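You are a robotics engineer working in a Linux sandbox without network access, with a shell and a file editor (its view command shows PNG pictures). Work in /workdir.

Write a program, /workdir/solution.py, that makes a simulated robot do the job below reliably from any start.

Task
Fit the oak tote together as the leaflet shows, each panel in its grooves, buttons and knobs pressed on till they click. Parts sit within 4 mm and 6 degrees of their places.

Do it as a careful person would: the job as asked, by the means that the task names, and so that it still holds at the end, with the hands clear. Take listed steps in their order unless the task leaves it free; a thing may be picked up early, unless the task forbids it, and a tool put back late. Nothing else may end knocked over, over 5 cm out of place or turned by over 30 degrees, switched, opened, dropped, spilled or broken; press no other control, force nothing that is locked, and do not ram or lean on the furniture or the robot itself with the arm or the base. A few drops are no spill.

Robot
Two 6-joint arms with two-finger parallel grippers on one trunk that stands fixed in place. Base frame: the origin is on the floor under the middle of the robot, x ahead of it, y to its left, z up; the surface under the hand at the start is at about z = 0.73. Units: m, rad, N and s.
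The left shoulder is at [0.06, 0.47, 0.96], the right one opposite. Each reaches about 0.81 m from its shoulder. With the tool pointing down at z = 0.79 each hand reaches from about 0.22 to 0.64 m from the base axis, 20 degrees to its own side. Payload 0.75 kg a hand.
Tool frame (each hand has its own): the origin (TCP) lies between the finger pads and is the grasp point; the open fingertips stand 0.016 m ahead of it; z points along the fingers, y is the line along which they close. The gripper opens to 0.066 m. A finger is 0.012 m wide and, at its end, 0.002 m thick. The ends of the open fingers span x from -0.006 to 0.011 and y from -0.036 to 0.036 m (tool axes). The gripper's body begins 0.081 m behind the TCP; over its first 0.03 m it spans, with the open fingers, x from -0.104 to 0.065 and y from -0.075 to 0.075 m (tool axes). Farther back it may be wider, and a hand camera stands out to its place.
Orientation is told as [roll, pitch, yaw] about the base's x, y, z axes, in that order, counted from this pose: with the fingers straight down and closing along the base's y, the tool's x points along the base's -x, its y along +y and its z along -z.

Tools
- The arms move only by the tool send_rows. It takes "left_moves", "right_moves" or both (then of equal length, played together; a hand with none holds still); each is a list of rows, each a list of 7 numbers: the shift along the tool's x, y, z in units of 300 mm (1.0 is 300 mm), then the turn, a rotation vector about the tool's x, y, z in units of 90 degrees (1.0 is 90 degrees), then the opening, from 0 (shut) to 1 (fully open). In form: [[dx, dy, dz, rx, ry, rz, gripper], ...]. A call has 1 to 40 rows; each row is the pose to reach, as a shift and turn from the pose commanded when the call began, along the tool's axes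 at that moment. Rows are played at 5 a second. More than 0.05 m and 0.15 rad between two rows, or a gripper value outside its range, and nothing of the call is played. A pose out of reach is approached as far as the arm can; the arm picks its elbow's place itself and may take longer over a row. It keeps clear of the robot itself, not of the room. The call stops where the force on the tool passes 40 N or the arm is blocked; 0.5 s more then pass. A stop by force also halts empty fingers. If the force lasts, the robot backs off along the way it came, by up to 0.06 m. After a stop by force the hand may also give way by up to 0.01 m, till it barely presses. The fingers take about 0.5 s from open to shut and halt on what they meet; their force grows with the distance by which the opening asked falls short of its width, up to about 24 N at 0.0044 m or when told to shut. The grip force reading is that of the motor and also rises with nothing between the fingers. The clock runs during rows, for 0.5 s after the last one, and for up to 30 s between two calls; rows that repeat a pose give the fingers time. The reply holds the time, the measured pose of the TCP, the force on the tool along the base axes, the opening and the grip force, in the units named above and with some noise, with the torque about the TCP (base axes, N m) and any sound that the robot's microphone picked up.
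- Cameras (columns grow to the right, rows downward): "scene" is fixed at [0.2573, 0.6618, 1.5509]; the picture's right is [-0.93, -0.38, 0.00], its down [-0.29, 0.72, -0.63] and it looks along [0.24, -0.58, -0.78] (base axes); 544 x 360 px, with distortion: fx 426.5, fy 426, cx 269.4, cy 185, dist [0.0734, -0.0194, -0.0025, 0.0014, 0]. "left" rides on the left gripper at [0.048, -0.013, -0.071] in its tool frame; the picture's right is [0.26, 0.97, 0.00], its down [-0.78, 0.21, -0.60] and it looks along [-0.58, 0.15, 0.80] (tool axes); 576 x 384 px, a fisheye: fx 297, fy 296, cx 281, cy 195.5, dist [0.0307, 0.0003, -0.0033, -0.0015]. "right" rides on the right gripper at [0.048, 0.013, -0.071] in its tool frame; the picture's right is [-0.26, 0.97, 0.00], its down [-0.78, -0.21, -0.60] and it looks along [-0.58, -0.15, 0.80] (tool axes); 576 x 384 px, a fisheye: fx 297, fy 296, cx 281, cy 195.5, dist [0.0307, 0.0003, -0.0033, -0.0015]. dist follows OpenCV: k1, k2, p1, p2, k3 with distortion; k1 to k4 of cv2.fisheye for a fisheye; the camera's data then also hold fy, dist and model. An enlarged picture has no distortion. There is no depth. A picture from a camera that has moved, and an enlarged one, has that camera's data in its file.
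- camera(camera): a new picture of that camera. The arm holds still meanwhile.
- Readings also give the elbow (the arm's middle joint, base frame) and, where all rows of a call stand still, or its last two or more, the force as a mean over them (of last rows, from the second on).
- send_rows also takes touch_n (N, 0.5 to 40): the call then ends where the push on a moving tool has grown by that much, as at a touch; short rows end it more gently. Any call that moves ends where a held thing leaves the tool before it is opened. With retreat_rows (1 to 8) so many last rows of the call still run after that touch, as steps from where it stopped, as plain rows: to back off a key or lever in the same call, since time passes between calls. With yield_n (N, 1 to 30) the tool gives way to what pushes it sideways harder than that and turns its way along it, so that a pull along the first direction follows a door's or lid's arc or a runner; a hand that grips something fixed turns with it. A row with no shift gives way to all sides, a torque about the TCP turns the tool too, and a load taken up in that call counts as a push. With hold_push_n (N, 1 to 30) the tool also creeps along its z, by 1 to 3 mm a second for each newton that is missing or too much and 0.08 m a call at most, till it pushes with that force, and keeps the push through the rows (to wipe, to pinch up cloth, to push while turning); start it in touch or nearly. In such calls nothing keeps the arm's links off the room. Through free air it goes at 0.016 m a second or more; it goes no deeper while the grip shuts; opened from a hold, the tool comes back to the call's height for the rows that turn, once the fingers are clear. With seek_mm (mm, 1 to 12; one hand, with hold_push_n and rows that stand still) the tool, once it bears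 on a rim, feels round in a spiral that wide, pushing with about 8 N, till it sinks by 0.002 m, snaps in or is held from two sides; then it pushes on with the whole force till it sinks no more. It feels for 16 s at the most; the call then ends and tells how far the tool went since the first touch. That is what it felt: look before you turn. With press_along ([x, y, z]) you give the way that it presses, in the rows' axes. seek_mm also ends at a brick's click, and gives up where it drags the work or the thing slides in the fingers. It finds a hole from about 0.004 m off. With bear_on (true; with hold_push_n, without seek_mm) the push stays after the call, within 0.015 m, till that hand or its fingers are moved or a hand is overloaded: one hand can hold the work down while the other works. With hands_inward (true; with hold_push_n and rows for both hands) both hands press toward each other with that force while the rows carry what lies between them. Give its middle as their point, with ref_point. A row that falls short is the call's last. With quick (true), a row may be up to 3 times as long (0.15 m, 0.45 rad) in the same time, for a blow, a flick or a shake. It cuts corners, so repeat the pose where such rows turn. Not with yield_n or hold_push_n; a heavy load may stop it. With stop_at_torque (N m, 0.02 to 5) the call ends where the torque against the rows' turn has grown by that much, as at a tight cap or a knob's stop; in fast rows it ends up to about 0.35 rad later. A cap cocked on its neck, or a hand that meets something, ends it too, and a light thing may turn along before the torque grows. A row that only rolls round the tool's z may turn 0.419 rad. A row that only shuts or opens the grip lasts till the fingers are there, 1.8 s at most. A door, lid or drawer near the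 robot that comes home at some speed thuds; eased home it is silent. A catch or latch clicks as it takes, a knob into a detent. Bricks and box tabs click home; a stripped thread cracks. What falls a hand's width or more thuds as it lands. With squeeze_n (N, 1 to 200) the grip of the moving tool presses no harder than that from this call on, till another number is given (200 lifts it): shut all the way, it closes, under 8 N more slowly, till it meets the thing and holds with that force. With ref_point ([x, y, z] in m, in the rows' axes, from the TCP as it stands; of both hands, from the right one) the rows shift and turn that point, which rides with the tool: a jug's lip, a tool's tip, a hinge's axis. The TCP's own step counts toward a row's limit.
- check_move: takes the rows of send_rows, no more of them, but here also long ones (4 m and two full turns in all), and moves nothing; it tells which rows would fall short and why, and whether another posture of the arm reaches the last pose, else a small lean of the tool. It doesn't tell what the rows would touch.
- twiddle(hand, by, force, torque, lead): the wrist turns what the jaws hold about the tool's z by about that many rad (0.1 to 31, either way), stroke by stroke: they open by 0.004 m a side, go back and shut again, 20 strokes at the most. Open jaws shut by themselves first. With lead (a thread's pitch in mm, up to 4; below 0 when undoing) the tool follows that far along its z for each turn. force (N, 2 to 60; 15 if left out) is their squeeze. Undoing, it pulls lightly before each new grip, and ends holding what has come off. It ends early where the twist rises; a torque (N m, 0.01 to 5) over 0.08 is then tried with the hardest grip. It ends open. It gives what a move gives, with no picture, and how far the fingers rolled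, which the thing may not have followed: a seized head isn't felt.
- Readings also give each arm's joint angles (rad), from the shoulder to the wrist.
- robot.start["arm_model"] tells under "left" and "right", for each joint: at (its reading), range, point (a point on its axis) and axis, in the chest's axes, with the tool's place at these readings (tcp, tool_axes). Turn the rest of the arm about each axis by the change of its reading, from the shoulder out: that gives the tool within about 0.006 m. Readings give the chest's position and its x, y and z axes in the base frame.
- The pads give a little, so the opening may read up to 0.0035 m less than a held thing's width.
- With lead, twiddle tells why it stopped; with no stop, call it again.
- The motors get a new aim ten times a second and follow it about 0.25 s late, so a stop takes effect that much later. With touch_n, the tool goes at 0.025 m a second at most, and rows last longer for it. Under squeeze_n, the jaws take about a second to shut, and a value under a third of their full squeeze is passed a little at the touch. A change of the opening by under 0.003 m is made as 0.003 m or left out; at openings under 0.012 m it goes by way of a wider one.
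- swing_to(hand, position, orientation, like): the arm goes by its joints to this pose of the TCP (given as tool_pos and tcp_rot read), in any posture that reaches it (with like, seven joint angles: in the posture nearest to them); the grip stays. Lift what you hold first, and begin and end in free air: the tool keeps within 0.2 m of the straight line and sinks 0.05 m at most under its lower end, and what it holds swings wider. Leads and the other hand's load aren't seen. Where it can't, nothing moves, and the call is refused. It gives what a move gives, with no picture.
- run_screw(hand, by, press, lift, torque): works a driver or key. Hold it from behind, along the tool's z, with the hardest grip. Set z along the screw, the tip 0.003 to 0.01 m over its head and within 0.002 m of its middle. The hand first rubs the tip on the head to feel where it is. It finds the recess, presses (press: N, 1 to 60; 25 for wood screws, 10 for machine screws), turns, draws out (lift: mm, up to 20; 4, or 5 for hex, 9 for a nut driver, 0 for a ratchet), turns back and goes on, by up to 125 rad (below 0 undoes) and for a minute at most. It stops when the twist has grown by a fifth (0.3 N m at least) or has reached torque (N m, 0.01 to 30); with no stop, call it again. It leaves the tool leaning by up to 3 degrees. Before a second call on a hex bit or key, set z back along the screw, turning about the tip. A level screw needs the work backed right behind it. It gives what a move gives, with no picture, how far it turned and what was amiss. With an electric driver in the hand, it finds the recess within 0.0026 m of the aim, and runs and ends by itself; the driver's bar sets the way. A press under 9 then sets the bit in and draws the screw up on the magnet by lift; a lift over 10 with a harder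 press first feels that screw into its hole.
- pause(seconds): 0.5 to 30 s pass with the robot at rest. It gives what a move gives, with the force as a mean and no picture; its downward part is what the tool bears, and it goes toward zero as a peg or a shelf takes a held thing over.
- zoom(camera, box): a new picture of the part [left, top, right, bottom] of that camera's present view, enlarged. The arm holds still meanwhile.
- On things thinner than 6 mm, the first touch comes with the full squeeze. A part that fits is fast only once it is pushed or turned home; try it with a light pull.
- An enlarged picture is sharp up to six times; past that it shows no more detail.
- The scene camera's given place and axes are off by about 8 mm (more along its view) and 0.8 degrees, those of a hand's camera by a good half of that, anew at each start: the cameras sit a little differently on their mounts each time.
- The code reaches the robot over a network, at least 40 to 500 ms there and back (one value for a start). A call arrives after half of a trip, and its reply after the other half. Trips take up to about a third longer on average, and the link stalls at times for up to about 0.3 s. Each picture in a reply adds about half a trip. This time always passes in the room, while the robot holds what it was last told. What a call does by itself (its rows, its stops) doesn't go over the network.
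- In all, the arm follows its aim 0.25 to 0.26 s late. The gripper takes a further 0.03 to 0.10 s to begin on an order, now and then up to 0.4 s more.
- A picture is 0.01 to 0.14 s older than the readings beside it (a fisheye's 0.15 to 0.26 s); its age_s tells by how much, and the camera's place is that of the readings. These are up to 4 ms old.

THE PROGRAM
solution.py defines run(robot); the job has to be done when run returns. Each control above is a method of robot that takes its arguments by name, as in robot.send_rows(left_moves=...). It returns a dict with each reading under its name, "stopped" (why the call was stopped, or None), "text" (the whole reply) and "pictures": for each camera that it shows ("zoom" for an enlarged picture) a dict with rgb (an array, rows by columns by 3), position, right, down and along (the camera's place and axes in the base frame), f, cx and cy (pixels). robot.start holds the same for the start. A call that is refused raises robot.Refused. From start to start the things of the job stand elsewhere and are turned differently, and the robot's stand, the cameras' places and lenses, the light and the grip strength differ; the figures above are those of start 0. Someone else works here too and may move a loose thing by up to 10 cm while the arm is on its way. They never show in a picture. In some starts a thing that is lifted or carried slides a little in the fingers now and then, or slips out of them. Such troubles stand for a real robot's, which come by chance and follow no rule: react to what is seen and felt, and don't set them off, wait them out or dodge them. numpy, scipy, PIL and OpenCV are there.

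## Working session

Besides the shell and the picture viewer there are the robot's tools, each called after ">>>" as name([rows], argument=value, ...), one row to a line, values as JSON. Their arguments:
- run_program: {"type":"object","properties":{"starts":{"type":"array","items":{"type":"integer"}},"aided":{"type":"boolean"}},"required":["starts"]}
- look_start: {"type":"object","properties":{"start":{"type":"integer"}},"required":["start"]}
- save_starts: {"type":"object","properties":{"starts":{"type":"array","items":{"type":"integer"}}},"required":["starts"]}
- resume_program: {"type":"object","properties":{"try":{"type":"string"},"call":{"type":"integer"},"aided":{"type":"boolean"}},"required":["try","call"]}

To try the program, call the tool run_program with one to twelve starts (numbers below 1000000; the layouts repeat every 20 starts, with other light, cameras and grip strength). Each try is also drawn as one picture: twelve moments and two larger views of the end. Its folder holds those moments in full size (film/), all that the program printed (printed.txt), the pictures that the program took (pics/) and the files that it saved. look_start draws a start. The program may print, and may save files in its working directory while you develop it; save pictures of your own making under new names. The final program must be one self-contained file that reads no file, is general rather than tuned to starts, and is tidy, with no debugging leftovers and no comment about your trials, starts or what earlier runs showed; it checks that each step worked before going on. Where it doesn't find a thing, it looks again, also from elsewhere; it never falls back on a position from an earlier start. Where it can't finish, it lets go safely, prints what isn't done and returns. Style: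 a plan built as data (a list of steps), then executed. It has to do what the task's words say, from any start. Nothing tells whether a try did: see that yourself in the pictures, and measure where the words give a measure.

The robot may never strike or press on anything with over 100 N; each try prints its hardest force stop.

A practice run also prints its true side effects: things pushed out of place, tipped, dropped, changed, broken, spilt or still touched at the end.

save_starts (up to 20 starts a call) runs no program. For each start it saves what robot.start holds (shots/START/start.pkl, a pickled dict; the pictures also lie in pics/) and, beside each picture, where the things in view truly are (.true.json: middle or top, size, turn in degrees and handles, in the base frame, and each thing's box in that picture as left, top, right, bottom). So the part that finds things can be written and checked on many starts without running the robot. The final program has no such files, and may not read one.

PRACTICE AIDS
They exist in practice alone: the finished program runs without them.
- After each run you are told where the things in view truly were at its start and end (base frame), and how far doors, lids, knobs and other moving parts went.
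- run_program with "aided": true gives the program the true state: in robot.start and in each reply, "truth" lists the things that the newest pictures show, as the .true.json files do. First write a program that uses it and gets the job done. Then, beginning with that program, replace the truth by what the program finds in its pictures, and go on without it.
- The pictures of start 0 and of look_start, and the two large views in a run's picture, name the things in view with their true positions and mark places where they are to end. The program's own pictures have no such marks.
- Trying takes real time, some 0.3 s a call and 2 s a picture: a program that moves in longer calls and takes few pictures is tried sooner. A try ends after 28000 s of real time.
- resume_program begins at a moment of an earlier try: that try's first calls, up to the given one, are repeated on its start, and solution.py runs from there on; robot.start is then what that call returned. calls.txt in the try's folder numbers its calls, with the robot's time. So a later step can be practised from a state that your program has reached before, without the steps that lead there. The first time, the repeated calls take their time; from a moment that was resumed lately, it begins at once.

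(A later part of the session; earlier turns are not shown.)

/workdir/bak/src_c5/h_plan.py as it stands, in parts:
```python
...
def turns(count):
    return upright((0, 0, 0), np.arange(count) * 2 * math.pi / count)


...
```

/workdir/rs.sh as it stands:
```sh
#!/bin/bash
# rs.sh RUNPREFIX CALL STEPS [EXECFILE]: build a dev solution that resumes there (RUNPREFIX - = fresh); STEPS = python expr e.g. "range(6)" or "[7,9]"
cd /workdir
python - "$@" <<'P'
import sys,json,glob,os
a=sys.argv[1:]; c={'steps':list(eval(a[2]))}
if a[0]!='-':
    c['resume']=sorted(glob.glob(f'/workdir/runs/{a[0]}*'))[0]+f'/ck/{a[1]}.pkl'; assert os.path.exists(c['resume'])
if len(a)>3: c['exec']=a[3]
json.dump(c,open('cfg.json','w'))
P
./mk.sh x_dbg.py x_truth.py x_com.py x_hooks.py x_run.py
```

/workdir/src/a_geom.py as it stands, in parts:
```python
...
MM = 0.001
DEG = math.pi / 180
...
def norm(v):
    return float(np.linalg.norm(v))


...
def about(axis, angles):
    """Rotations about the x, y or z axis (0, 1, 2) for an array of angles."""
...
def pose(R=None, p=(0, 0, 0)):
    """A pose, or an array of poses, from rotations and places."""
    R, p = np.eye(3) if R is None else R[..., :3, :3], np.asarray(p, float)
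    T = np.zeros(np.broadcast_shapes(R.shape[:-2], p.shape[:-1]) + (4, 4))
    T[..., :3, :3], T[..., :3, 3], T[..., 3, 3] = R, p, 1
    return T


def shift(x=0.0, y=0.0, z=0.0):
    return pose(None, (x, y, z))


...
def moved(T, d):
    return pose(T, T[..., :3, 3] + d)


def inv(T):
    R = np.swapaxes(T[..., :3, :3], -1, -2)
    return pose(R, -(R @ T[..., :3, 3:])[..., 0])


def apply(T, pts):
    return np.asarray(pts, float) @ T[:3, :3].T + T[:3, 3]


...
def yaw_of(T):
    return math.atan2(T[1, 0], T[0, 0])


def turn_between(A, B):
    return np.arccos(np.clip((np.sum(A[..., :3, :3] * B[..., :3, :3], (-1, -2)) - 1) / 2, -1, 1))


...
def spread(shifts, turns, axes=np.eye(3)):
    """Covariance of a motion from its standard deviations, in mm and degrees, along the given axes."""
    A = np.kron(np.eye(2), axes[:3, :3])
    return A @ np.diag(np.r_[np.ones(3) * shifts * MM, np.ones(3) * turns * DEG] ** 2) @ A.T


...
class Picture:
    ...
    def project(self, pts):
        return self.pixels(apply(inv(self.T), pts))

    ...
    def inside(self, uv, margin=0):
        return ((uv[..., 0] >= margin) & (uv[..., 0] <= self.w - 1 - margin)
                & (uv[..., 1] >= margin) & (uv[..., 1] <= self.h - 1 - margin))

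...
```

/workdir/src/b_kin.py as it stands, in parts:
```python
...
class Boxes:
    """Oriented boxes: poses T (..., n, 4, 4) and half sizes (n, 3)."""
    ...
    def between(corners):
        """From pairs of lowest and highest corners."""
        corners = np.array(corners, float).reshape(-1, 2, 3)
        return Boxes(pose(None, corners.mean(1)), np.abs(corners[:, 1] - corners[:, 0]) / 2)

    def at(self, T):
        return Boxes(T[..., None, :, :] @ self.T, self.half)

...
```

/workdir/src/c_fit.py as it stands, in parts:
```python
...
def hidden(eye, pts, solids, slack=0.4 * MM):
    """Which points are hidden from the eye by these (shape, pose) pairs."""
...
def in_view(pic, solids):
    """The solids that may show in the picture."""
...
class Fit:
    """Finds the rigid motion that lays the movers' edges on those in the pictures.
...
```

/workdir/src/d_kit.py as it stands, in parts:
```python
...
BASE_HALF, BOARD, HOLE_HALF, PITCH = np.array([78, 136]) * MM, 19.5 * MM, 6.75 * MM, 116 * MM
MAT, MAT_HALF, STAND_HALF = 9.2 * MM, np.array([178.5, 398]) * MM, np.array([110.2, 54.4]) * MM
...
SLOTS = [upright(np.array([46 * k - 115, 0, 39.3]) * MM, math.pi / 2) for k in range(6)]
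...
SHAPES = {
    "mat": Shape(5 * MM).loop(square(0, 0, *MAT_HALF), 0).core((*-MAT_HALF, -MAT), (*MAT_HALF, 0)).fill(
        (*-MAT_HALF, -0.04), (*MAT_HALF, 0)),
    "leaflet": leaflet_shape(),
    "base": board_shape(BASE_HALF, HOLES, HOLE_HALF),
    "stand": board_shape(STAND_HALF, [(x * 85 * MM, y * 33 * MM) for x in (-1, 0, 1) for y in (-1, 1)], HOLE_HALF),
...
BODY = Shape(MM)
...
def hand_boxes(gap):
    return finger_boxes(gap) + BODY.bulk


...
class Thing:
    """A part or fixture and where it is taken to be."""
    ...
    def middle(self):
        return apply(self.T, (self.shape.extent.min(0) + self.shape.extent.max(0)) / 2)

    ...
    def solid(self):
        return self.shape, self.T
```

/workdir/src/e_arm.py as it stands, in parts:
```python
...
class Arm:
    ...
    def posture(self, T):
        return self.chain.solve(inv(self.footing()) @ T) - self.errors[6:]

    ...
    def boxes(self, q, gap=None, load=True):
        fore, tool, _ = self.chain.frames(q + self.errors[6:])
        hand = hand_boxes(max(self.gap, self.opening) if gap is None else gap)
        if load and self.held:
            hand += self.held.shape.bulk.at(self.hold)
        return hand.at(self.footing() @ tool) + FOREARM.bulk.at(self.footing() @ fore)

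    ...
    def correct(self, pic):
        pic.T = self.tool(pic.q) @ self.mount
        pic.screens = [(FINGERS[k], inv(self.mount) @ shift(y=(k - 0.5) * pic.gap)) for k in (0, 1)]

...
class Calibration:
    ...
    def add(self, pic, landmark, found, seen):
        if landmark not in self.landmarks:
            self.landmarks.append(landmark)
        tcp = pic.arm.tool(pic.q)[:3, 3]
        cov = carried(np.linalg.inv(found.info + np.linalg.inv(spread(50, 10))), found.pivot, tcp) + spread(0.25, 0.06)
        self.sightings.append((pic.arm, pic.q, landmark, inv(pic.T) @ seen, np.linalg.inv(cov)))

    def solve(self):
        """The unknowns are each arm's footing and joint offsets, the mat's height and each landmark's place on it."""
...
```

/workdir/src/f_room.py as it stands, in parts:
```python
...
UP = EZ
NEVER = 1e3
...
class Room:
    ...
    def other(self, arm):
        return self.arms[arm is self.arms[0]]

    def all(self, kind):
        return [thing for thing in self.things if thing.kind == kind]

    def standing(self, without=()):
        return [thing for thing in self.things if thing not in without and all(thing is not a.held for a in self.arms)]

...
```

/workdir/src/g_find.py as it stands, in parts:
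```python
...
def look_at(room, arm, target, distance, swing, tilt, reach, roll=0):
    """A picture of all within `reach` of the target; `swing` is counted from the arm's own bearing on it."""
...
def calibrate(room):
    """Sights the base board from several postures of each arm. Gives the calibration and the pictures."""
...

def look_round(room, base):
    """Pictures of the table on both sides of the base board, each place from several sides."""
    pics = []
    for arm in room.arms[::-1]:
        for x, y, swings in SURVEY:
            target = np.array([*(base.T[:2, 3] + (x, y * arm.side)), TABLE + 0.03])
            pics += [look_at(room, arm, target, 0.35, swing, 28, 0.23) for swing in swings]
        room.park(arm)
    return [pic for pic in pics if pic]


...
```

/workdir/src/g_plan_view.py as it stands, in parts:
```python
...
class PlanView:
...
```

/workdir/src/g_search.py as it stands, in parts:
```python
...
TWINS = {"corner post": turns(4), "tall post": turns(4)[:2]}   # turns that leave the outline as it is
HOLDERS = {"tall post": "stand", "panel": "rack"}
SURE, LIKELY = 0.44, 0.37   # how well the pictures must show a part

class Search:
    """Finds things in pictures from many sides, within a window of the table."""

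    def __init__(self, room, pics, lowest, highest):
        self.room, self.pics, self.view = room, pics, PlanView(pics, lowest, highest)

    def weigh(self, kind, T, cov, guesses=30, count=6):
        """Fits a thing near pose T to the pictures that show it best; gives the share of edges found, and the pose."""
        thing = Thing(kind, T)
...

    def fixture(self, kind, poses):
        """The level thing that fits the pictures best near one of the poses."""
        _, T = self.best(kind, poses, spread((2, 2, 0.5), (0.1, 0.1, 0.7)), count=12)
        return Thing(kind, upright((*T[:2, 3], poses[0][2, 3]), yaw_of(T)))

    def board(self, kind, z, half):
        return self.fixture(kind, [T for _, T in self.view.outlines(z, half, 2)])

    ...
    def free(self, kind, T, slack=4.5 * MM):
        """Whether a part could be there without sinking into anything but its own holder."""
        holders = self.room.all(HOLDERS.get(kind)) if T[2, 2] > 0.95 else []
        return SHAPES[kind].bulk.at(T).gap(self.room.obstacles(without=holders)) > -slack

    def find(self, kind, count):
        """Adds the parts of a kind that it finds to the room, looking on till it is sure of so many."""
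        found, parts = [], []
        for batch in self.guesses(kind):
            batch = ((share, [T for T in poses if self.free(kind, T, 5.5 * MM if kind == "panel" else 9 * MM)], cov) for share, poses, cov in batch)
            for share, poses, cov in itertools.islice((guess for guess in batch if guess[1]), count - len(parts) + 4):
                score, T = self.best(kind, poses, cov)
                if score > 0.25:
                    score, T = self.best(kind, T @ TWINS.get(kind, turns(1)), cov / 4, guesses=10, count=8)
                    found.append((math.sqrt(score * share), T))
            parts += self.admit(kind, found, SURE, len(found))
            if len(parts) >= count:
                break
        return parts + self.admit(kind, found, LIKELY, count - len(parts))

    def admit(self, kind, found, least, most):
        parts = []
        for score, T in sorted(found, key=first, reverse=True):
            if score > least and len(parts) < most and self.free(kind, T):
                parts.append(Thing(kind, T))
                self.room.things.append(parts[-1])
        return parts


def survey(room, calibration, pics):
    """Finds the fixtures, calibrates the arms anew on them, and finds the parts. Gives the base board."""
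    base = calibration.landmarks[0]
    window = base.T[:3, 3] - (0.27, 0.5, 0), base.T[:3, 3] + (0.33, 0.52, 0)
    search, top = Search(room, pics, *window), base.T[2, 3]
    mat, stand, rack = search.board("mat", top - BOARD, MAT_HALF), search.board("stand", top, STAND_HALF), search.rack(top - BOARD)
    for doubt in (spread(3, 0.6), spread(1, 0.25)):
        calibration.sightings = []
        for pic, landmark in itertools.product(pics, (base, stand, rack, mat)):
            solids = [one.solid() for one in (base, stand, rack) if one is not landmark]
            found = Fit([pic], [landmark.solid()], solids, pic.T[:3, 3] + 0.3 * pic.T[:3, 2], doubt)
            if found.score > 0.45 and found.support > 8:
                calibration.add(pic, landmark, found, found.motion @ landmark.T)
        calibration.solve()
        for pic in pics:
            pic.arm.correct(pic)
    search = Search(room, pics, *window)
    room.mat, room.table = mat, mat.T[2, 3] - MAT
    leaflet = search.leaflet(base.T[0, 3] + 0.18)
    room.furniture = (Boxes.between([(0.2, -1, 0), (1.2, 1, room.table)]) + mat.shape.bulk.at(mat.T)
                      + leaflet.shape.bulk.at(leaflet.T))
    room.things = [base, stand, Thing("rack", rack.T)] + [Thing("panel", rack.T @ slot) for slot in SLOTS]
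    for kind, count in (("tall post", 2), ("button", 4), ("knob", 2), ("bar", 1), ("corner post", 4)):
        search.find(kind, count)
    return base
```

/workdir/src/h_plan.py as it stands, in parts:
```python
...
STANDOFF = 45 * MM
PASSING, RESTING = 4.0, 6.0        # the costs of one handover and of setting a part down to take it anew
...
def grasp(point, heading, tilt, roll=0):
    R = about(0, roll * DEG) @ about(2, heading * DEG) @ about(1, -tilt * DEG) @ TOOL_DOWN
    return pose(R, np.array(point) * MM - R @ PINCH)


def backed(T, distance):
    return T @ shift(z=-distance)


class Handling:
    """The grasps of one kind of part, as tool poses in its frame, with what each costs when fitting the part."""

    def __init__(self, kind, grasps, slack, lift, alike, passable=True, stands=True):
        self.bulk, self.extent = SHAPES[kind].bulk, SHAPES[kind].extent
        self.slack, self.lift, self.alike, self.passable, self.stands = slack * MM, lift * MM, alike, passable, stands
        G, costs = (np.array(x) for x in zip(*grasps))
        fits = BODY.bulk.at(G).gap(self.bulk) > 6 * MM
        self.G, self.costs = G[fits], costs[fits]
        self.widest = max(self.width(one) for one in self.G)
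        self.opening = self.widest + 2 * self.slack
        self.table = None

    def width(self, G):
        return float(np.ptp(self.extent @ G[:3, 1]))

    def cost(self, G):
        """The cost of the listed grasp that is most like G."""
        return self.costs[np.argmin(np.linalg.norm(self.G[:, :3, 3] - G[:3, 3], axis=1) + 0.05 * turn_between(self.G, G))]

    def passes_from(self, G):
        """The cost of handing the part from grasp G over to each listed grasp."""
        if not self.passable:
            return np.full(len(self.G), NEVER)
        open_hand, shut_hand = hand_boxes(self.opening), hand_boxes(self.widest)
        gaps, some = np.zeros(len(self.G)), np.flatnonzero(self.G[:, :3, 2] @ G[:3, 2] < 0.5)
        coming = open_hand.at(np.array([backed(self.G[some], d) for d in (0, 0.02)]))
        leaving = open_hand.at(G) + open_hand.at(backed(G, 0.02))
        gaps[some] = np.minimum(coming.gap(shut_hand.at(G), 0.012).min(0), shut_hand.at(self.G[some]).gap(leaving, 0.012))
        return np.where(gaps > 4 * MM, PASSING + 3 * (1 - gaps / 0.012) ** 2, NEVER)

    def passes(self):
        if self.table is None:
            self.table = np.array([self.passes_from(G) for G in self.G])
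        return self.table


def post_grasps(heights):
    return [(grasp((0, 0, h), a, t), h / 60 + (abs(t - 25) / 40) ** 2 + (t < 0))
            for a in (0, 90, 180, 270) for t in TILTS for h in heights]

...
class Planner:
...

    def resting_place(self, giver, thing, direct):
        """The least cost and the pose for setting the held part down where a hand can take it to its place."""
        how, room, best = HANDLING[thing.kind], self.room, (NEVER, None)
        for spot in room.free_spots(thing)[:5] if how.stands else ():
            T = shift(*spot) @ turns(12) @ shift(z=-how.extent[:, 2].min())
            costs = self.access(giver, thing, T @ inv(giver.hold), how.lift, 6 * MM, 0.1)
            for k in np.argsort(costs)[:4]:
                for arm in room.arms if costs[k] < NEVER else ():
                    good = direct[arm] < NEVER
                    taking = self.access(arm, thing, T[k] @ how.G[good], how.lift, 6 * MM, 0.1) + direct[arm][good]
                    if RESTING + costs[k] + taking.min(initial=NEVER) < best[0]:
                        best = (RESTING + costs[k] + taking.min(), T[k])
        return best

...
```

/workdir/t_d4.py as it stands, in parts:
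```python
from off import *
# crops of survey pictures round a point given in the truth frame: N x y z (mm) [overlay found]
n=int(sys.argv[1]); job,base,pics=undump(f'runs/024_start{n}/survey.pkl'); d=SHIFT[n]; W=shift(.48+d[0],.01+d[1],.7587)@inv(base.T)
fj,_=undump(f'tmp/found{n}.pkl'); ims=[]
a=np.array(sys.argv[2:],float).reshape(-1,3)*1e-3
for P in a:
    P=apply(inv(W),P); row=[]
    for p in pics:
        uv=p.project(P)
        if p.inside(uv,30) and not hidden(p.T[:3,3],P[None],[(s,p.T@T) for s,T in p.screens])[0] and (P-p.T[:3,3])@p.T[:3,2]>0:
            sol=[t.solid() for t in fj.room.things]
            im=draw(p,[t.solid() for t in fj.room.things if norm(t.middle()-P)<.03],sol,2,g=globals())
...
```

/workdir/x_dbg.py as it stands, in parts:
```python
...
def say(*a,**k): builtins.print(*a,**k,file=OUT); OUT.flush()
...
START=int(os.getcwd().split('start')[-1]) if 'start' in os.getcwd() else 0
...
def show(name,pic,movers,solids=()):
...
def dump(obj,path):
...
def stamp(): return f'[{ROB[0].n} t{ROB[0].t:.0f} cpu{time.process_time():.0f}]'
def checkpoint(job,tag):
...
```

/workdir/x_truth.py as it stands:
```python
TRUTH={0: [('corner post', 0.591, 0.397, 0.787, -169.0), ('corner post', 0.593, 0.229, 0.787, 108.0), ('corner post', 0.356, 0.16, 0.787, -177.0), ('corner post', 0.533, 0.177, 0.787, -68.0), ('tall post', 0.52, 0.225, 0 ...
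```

View /workdir/tmp/a.png

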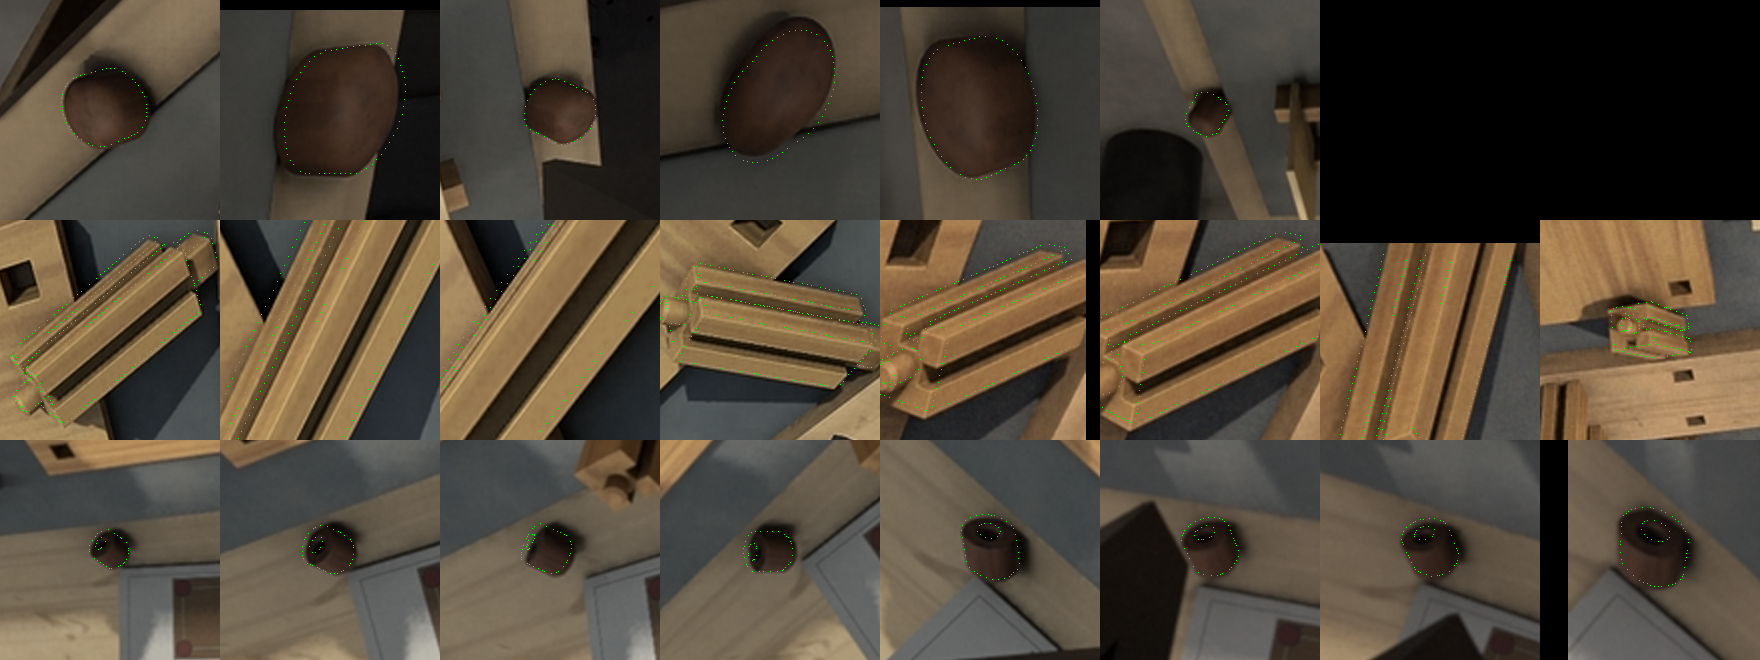

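```bash
cd /workdir
python - <<'E'
p='src/h_plan.py'; s=open(p).read()
a=s.index("class Handling:"); b=s.index("    def resting_place(")
s=s[:a]+'''class Handling:
    """The grasps of one kind of part, as tool poses in its frame, with what each costs when fitting the part.

    `slack` is the fingers' play on each side, `lift` the way up after a pick, `alike` the turns that leave the part
    as it is, and `drops` the heights above its place from which it may be left to slide home."""

    def __init__(self, kind, grasps, slack, lift, alike, stands=True, drops=(0,)):
        self.bulk, self.extent = SHAPES[kind].bulk, SHAPES[kind].extent
        self.slack, self.lift, self.alike, self.stands, self.drops = slack * MM, lift * MM, alike, stands, np.array(drops) * MM
        G, costs = (np.array(x) for x in zip(*grasps))
        fits = BODY.bulk.at(G).gap(self.bulk) > 6 * MM
        self.G, self.costs = G[fits], costs[fits]
        self.widest = max(self.width(one) for one in self.G)
        self.opening = self.widest + 2 * self.slack
        self.rows = {}

    def width(self, G):
        return float(np.ptp(self.extent @ G[:3, 1]))

    def cost(self, G):
        """The cost of the listed grasp that is most like G."""
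        return self.costs[np.argmin(np.linalg.norm(self.G[:, :3, 3] - G[:3, 3], axis=1) + 0.05 * turn_between(self.G, G))]

    def passes_from(self, G):
        """The cost of handing the part over between grasp G and each listed grasp."""
        open_hand, shut_hand = hand_boxes(self.opening), hand_boxes(self.widest)
        gaps, some = np.zeros(len(self.G)), np.flatnonzero(self.G[:, :3, 2] @ G[:3, 2] < 0.5)
        coming = open_hand.at(np.array([backed(self.G[some], d) for d in (0, 0.02)]))
        leaving = open_hand.at(G) + open_hand.at(backed(G, 0.02))
        gaps[some] = np.minimum(coming.gap(shut_hand.at(G), 0.012).min(0), shut_hand.at(self.G[some]).gap(leaving, 0.012))
        return np.where(gaps > 2.5 * MM, PASSING + 4 * (1 - gaps / 0.012) ** 2, NEVER)

    def passed(self, values):
        """For each listed grasp, the least cost by way of a handover to a hand whose grasps have these values."""
        best = np.full(len(values), NEVER)
        order = np.argsort(values)[:(values < NEVER).sum()]
        for k in np.r_[order[:25], order[25::1 + len(order) // 35]]:
            if k not in self.rows:
                self.rows[k] = self.passes_from(self.G[k])
            best = np.minimum(best, self.rows[k] + values[k])
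        return best


def post_grasps(heights):
    return [(grasp((0, 0, h), a, t), h / 60 + (abs(t - 25) / 40) ** 2 + (t < 0))
            for a in (0, 90, 180, 270) for t in TILTS for h in heights]


def panel_grasps():
    return [(grasp((x, 0, z), a, t), abs(x) / 40 + min(abs(t - 15) / 40, 1.3) ** 2 + (t < 0) + (z > 20) / 2)
            for a in (0, 180) for t in TILTS + (8, 75, 82) for x in (-40, -28, -14, 0, 14, 28, 40) for z in (-15, 0, 16, 25)]


def bar_grasps():
    return [(grasp((x, 0, 0), a, t, roll), abs(x) / 30 + (abs(t - 15) / 40) ** 2 + (t < 0) + roll % 180 / 45)
            for a in (0, 180) for t in TILTS[:-2] for x in (-58, -25, 0, 25, 58) for roll in (0, 90, 180, 270)]


def cap_grasps(height, middle):
    """Grasps from above to fit it by, and others by which to turn it over."""
    return ([(grasp((0, 0, height), a, t), (abs(t - 15) / 35) ** 2)
             for a in range(0, 360, 15) for t in (-20, 0, 10, 20, 30, 40, 50)]
            + [(grasp((0, 0, middle), a, t), NEVER)
               for a in range(0, 360, 15) for t in (-150, -120, -90, -60, 65, 90, 115, 130, 145, 160, 180)])


HANDLING = {
    "tall post": Handling("tall post", post_grasps((30, 65, 95, 122)), 10, 30, turns(2), stands=False),
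    "corner post": Handling("corner post", post_grasps((14, 35, 55)), 10, 30, turns(1)),
    "panel": Handling("panel", panel_grasps(), 9, 45, turns(2), stands=False, drops=(0, 12, 24, 34, 44)),
    "bar": Handling("bar", bar_grasps(), 10, 25, np.concatenate([turns(2), turns(2) @ pose(about(0, math.pi))])),
    "button": Handling("button", cap_grasps(12.5, 7), 9, 25, turns(24)),
    "knob": Handling("knob", cap_grasps(15, 11), 9, 25, turns(24)),
}
MEETING_TURNS = pose(Rotation.random(900, random_state=0).as_matrix())
MEETING_POINTS = [(x, y, z) for x in (0.3, 0.38) for y in (-0.1, 0, 0.1) for z in (0.92, 0.99, 1.06)]


class Planner:
    def __init__(self, room):
        self.room = room

    def access(self, arm, thing, tools, rise, margin=1.5 * MM, spare=-0.08):
        """Cost of working with the tool at each of these poses: coming in open, and going up by `rise` shut."""
        how, costs = HANDLING[thing.kind], np.full(len(tools), NEVER)
        q = arm.posture(np.array([tools, backed(tools, STANDOFF / 2), backed(tools, STANDOFF)]
                                 + [moved(tools, UP * rise * share) for share in (0.33, 0.67, 1)]))
        room = arm.chain.room(q).min(0)
        ok = (room > spare) & (np.ptp(q, axis=0).max(-1) < 0.9 + 3 * rise)
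        if ok.any():
            obstacles = self.room.obstacles(without=[thing])
            gap = np.minimum(arm.boxes(q[:3, ok], how.opening, False).gap(obstacles, 0.012).min(0),
                             arm.boxes(q[3:, ok], how.widest, False).gap(obstacles, 0.012).min(0))
            cramped = (1 - gap / 0.012) ** 2 + 2 * np.maximum(1 - gap / (4 * MM), 0)
            stretched = 2 * np.maximum(1 - room[ok] / 0.3, 0) ** 2 + 30 * np.maximum(0.05 - room[ok], 0)
            costs[ok] = np.where(gap > margin, cramped + stretched, NEVER)
        return costs

    def picks(self, arm, thing):
        how = HANDLING[thing.kind]
        return self.access(arm, thing, thing.T @ how.G, how.lift, -1.5 * MM, 0.0)

    def fits(self, arm, thing, G, goal, rise):
        """The cost of fitting the part at the goal, by height of letting go, way in which it is alike, and grasp."""
        how = HANDLING[thing.kind]
        tools = ((goal @ how.alike)[:, None] @ G).reshape(-1, 4, 4)
        costs = [self.access(arm, thing, moved(tools, UP * drop), rise - drop) + (drop > 0) + drop / 0.02 for drop in how.drops]
        return np.reshape(costs, (len(costs), len(how.alike), len(G)))

    def direct(self, thing, goal, rise):
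        """For each arm and listed grasp, the cost of fitting the part."""
        how, costs = HANDLING[thing.kind], {}
        some = np.flatnonzero(how.costs < NEVER)
        for arm in self.room.arms:
            costs[arm] = how.costs.copy()
            costs[arm][some] += self.fits(arm, thing, how.G[some], goal, rise).min((0, 1))
        return costs

    def values(self, kind, direct, handovers):
        """For each arm and listed grasp, the least cost of fitting the part with up to so many handovers."""
        how, least = HANDLING[kind], min(costs.min() for costs in direct.values())
        from_above = (how.G[:, 2, 2] < -0.55) & (np.abs(how.G[:, 2, 1]) < 0.1) & how.stands
        rested = np.where(from_above, RESTING + least + 1 + how.costs, NEVER)
        values = plain = {arm: np.minimum(costs, rested) for arm, costs in direct.items()}
        for _ in range(handovers):
            values = {arm: np.minimum(plain[arm], how.passed(values[self.room.other(arm)])) for arm in direct}
        return values

'''+s[b:]
open(p,'w').write(s)

p='src/g_search.py'; s=open(p).read()
a=s.index("class Search:"); b=s.index("    def fixture(")
s=s[:a]+'''def showing(pic, thing, solids):
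    """The share of a thing that a picture should show."""
    eye, points = pic.T[:3, 3], apply(thing.T, thing.shape.extent[::1 + len(thing.shape.extent) // 16])
    shown = pic.inside(pic.project(points), 5) & ((points - eye) @ pic.T[:3, 2] > 0)
    if shown.any():
        shown &= ~hidden(eye, points, [(shape, pic.T @ T) for shape, T in pic.screens] + in_view(pic, solids), 2 * MM)
    return shown.mean()


def best_fit(pics, solids, kind, poses, cov, guesses=30, count=6):
    """Fits a thing near each pose to the pictures that show it best; gives the best share of edges found and its pose."""
    fits = []
    for T in poses:
        thing = Thing(kind, T)
        worth = [showing(pic, thing, solids) ** 2 * pic.f[0] / norm(thing.middle() - pic.T[:3, 3]) for pic in pics]
        some = [pics[k] for k in np.argsort(worth)[::-1][:count] if worth[k] > 0.15 * max(worth)]
        found = Fit(some, [thing.solid()], solids, thing.middle(), cov, guesses, 540 // max(len(some), 3))
        fits.append((found.score * min(1.0, 0.4 + 0.6 * len(some) / min(3, len(pics))), found.motion @ T))
    return max(fits, key=first)


class Search:
    """Finds things in pictures from many sides, within a window of the table."""

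    def __init__(self, room, pics, lowest, highest):
        self.room, self.pics, self.view = room, pics, PlanView(pics, lowest, highest)

    def best(self, kind, poses, cov, **options):
        return best_fit(self.pics, [one.solid() for one in self.room.standing()], kind, poses, cov, **options)

'''+s[b:]
a=s.index("def survey(")
s=s[:a]+'''def table_window(base):
    return base.T[:3, 3] - (0.27, 0.5, 0), base.T[:3, 3] + (0.33, 0.52, 0)


def survey(room, calibration, pics):
    """Finds the fixtures, calibrates the arms anew on them, and finds the parts."""
    base = calibration.landmarks[0]
    search, top = Search(room, pics, *table_window(base)), base.T[2, 3]
    mat, stand, rack = search.board("mat", top - BOARD, MAT_HALF), search.board("stand", top, STAND_HALF), search.rack(top - BOARD)
    for doubt in (spread(3, 0.6), spread(1, 0.25)):
        calibration.sightings = []
        for pic, landmark in itertools.product(pics, (base, stand, rack, mat)):
            solids = [one.solid() for one in (base, stand, rack) if one is not landmark]
            found = Fit([pic], [landmark.solid()], solids, pic.T[:3, 3] + 0.3 * pic.T[:3, 2], doubt)
            if found.score > 0.45 and found.support > 8:
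                calibration.add(pic, landmark, found, found.motion @ landmark.T)
        calibration.solve()
        for pic in pics:
            pic.arm.correct(pic)
    search = Search(room, pics, *table_window(base))
    room.mat, room.table = mat, mat.T[2, 3] - MAT
    leaflet = search.leaflet(base.T[0, 3] + 0.18)
    room.furniture = (Boxes.between([(0.2, -1, 0), (1.2, 1, room.table)]) + mat.shape.bulk.at(mat.T)
                      + leaflet.shape.bulk.at(leaflet.T))
    room.things = [base, stand, Thing("rack", rack.T)] + [Thing("panel", rack.T @ slot) for slot in SLOTS]
    search.find_missing()


def look_for_missing(room, near=None):
    """Looks for the parts that the room lacks: about a place first, if one is given, then over the whole table."""
    base = room.all("base")[0]
    if near is not None:
        target = np.array([*near[:2], room.table + 0.03])
        arm = min(room.arms, key=lambda arm: norm(target - arm.chain.shoulder))
        pics = [look_at(room, arm, target, 0.3, swing, 25, 0.19) for swing in (-75, -25, 25, 75)]
        if sum(map(bool, pics)) > 1:
            Search(room, [pic for pic in pics if pic], target - 0.19, target + 0.19).find_missing()
    for swing in (20, -20):
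        if missing(room):
            Search(room, look_round(room, base, swing), *table_window(base)).find_missing()


def missing(room):
    return {kind: count - len(room.all(kind)) for kind, count in KIT.items() if count > len(room.all(kind))}
'''
s=s.replace('''    def admit(self''','''    def find_missing(self):
        for kind, count in missing(self.room).items():
            self.find(kind, count)

    def admit(self''')
s=s.replace('''HOLDERS =''','''KIT = {"panel": 6, "tall post": 2, "button": 4, "knob": 2, "bar": 1, "corner post": 4}
HOLDERS =''')
s=s.replace('''        found, parts = [], []
''','''        found, sure = [], 0
''').replace("count - len(parts) + 4","count - sure + 4")
s=s.replace('''            parts += self.admit(kind, found, SURE, len(found))
            if len(parts) >= count:
                break
        return parts + self.admit(kind, found, LIKELY, count - len(parts))
''','''            sure += self.admit(kind, found, SURE, len(found))
            if sure >= count:
                return
        self.admit(kind, found, LIKELY, count - sure)
''')
s=s.replace('''        parts = []
        for score, T in sorted(found, key=first, reverse=True):
            if score > least and len(parts) < most and self.free(kind, T):
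                parts.append(Thing(kind, T))
                self.room.things.append(parts[-1])
        return parts
''','''        added = 0
        for score, T in sorted(found, key=first, reverse=True):
            if score > least and added < most and self.free(kind, T):
                self.room.things.append(Thing(kind, T))
                added += 1
        return added
''')
open(p,'w').write(s)
p='src/g_find.py'; s=open(p).read()
s=s.replace("def look_round(room, base):","def look_round(room, base, turned=0):").replace("0.35, swing, 28","0.35, swing + turned, 28")
open(p,'w').write(s)
E
cat > e1.py <<'E'
room=job.room
cal,pics=calibrate(room); base=cal.landmarks[0]; say(stamp(),len(pics),base.T[:3,3]*1e3,yaw_of(base.T)/DEG)
pics+=look_round(room,base); say(stamp(),len(pics))
dump((job,base,pics),'survey.pkl')
survey(room,cal,pics); job.tote={'base':base}; job.floor=base.T[2,3]
say(missing(room)); report(job)
dump((job,base),f'/workdir/tmp/found{START%20}.pkl')
checkpoint(job,'surveyed')
E
cat > x_com.py <<'E'
SHIFT={**{i:(0,0,0) for i in(0,1,9,11,13,14,15)},**{i:(0,-.1,0) for i in(2,8,10)},16:(0,-.15,0),3:(0,-.2,0),18:(0,-.2,0),**{i:(.05,-.05,0) for i in(4,5,6,7,12)},17:(.05,.05,0),19:(.05,-.1,0)}
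def report(job,n=None):
    n=START%20 if n is None else n; d=SHIFT[n]; W=shift(.48+d[0],.01+d[1],.7587)@inv(job.room.all('base')[0].T); out=[]
    for t in job.room.things:
        if t.kind in KIT and t.kind!='panel':
            p=apply(W,t.middle()); e=min([norm(p-x[1:4]) for x in TRUTH[n] if x[0]==t.kind],default=1); tilt=math.acos(np.clip(t.T[2,2],-1,1))/DEG
            out.append(t.kind[:3]+(f':e{e*1e3:.0f}' if e<.014 else ':'+','.join(f'{x*1e3:.0f}' for x in p))+(f't{tilt:.0f}' if tilt>7 else ''))
    say('found',*out)
E
./rs.sh - 0 "[]" e1.py
```

```text
01:24:56
```

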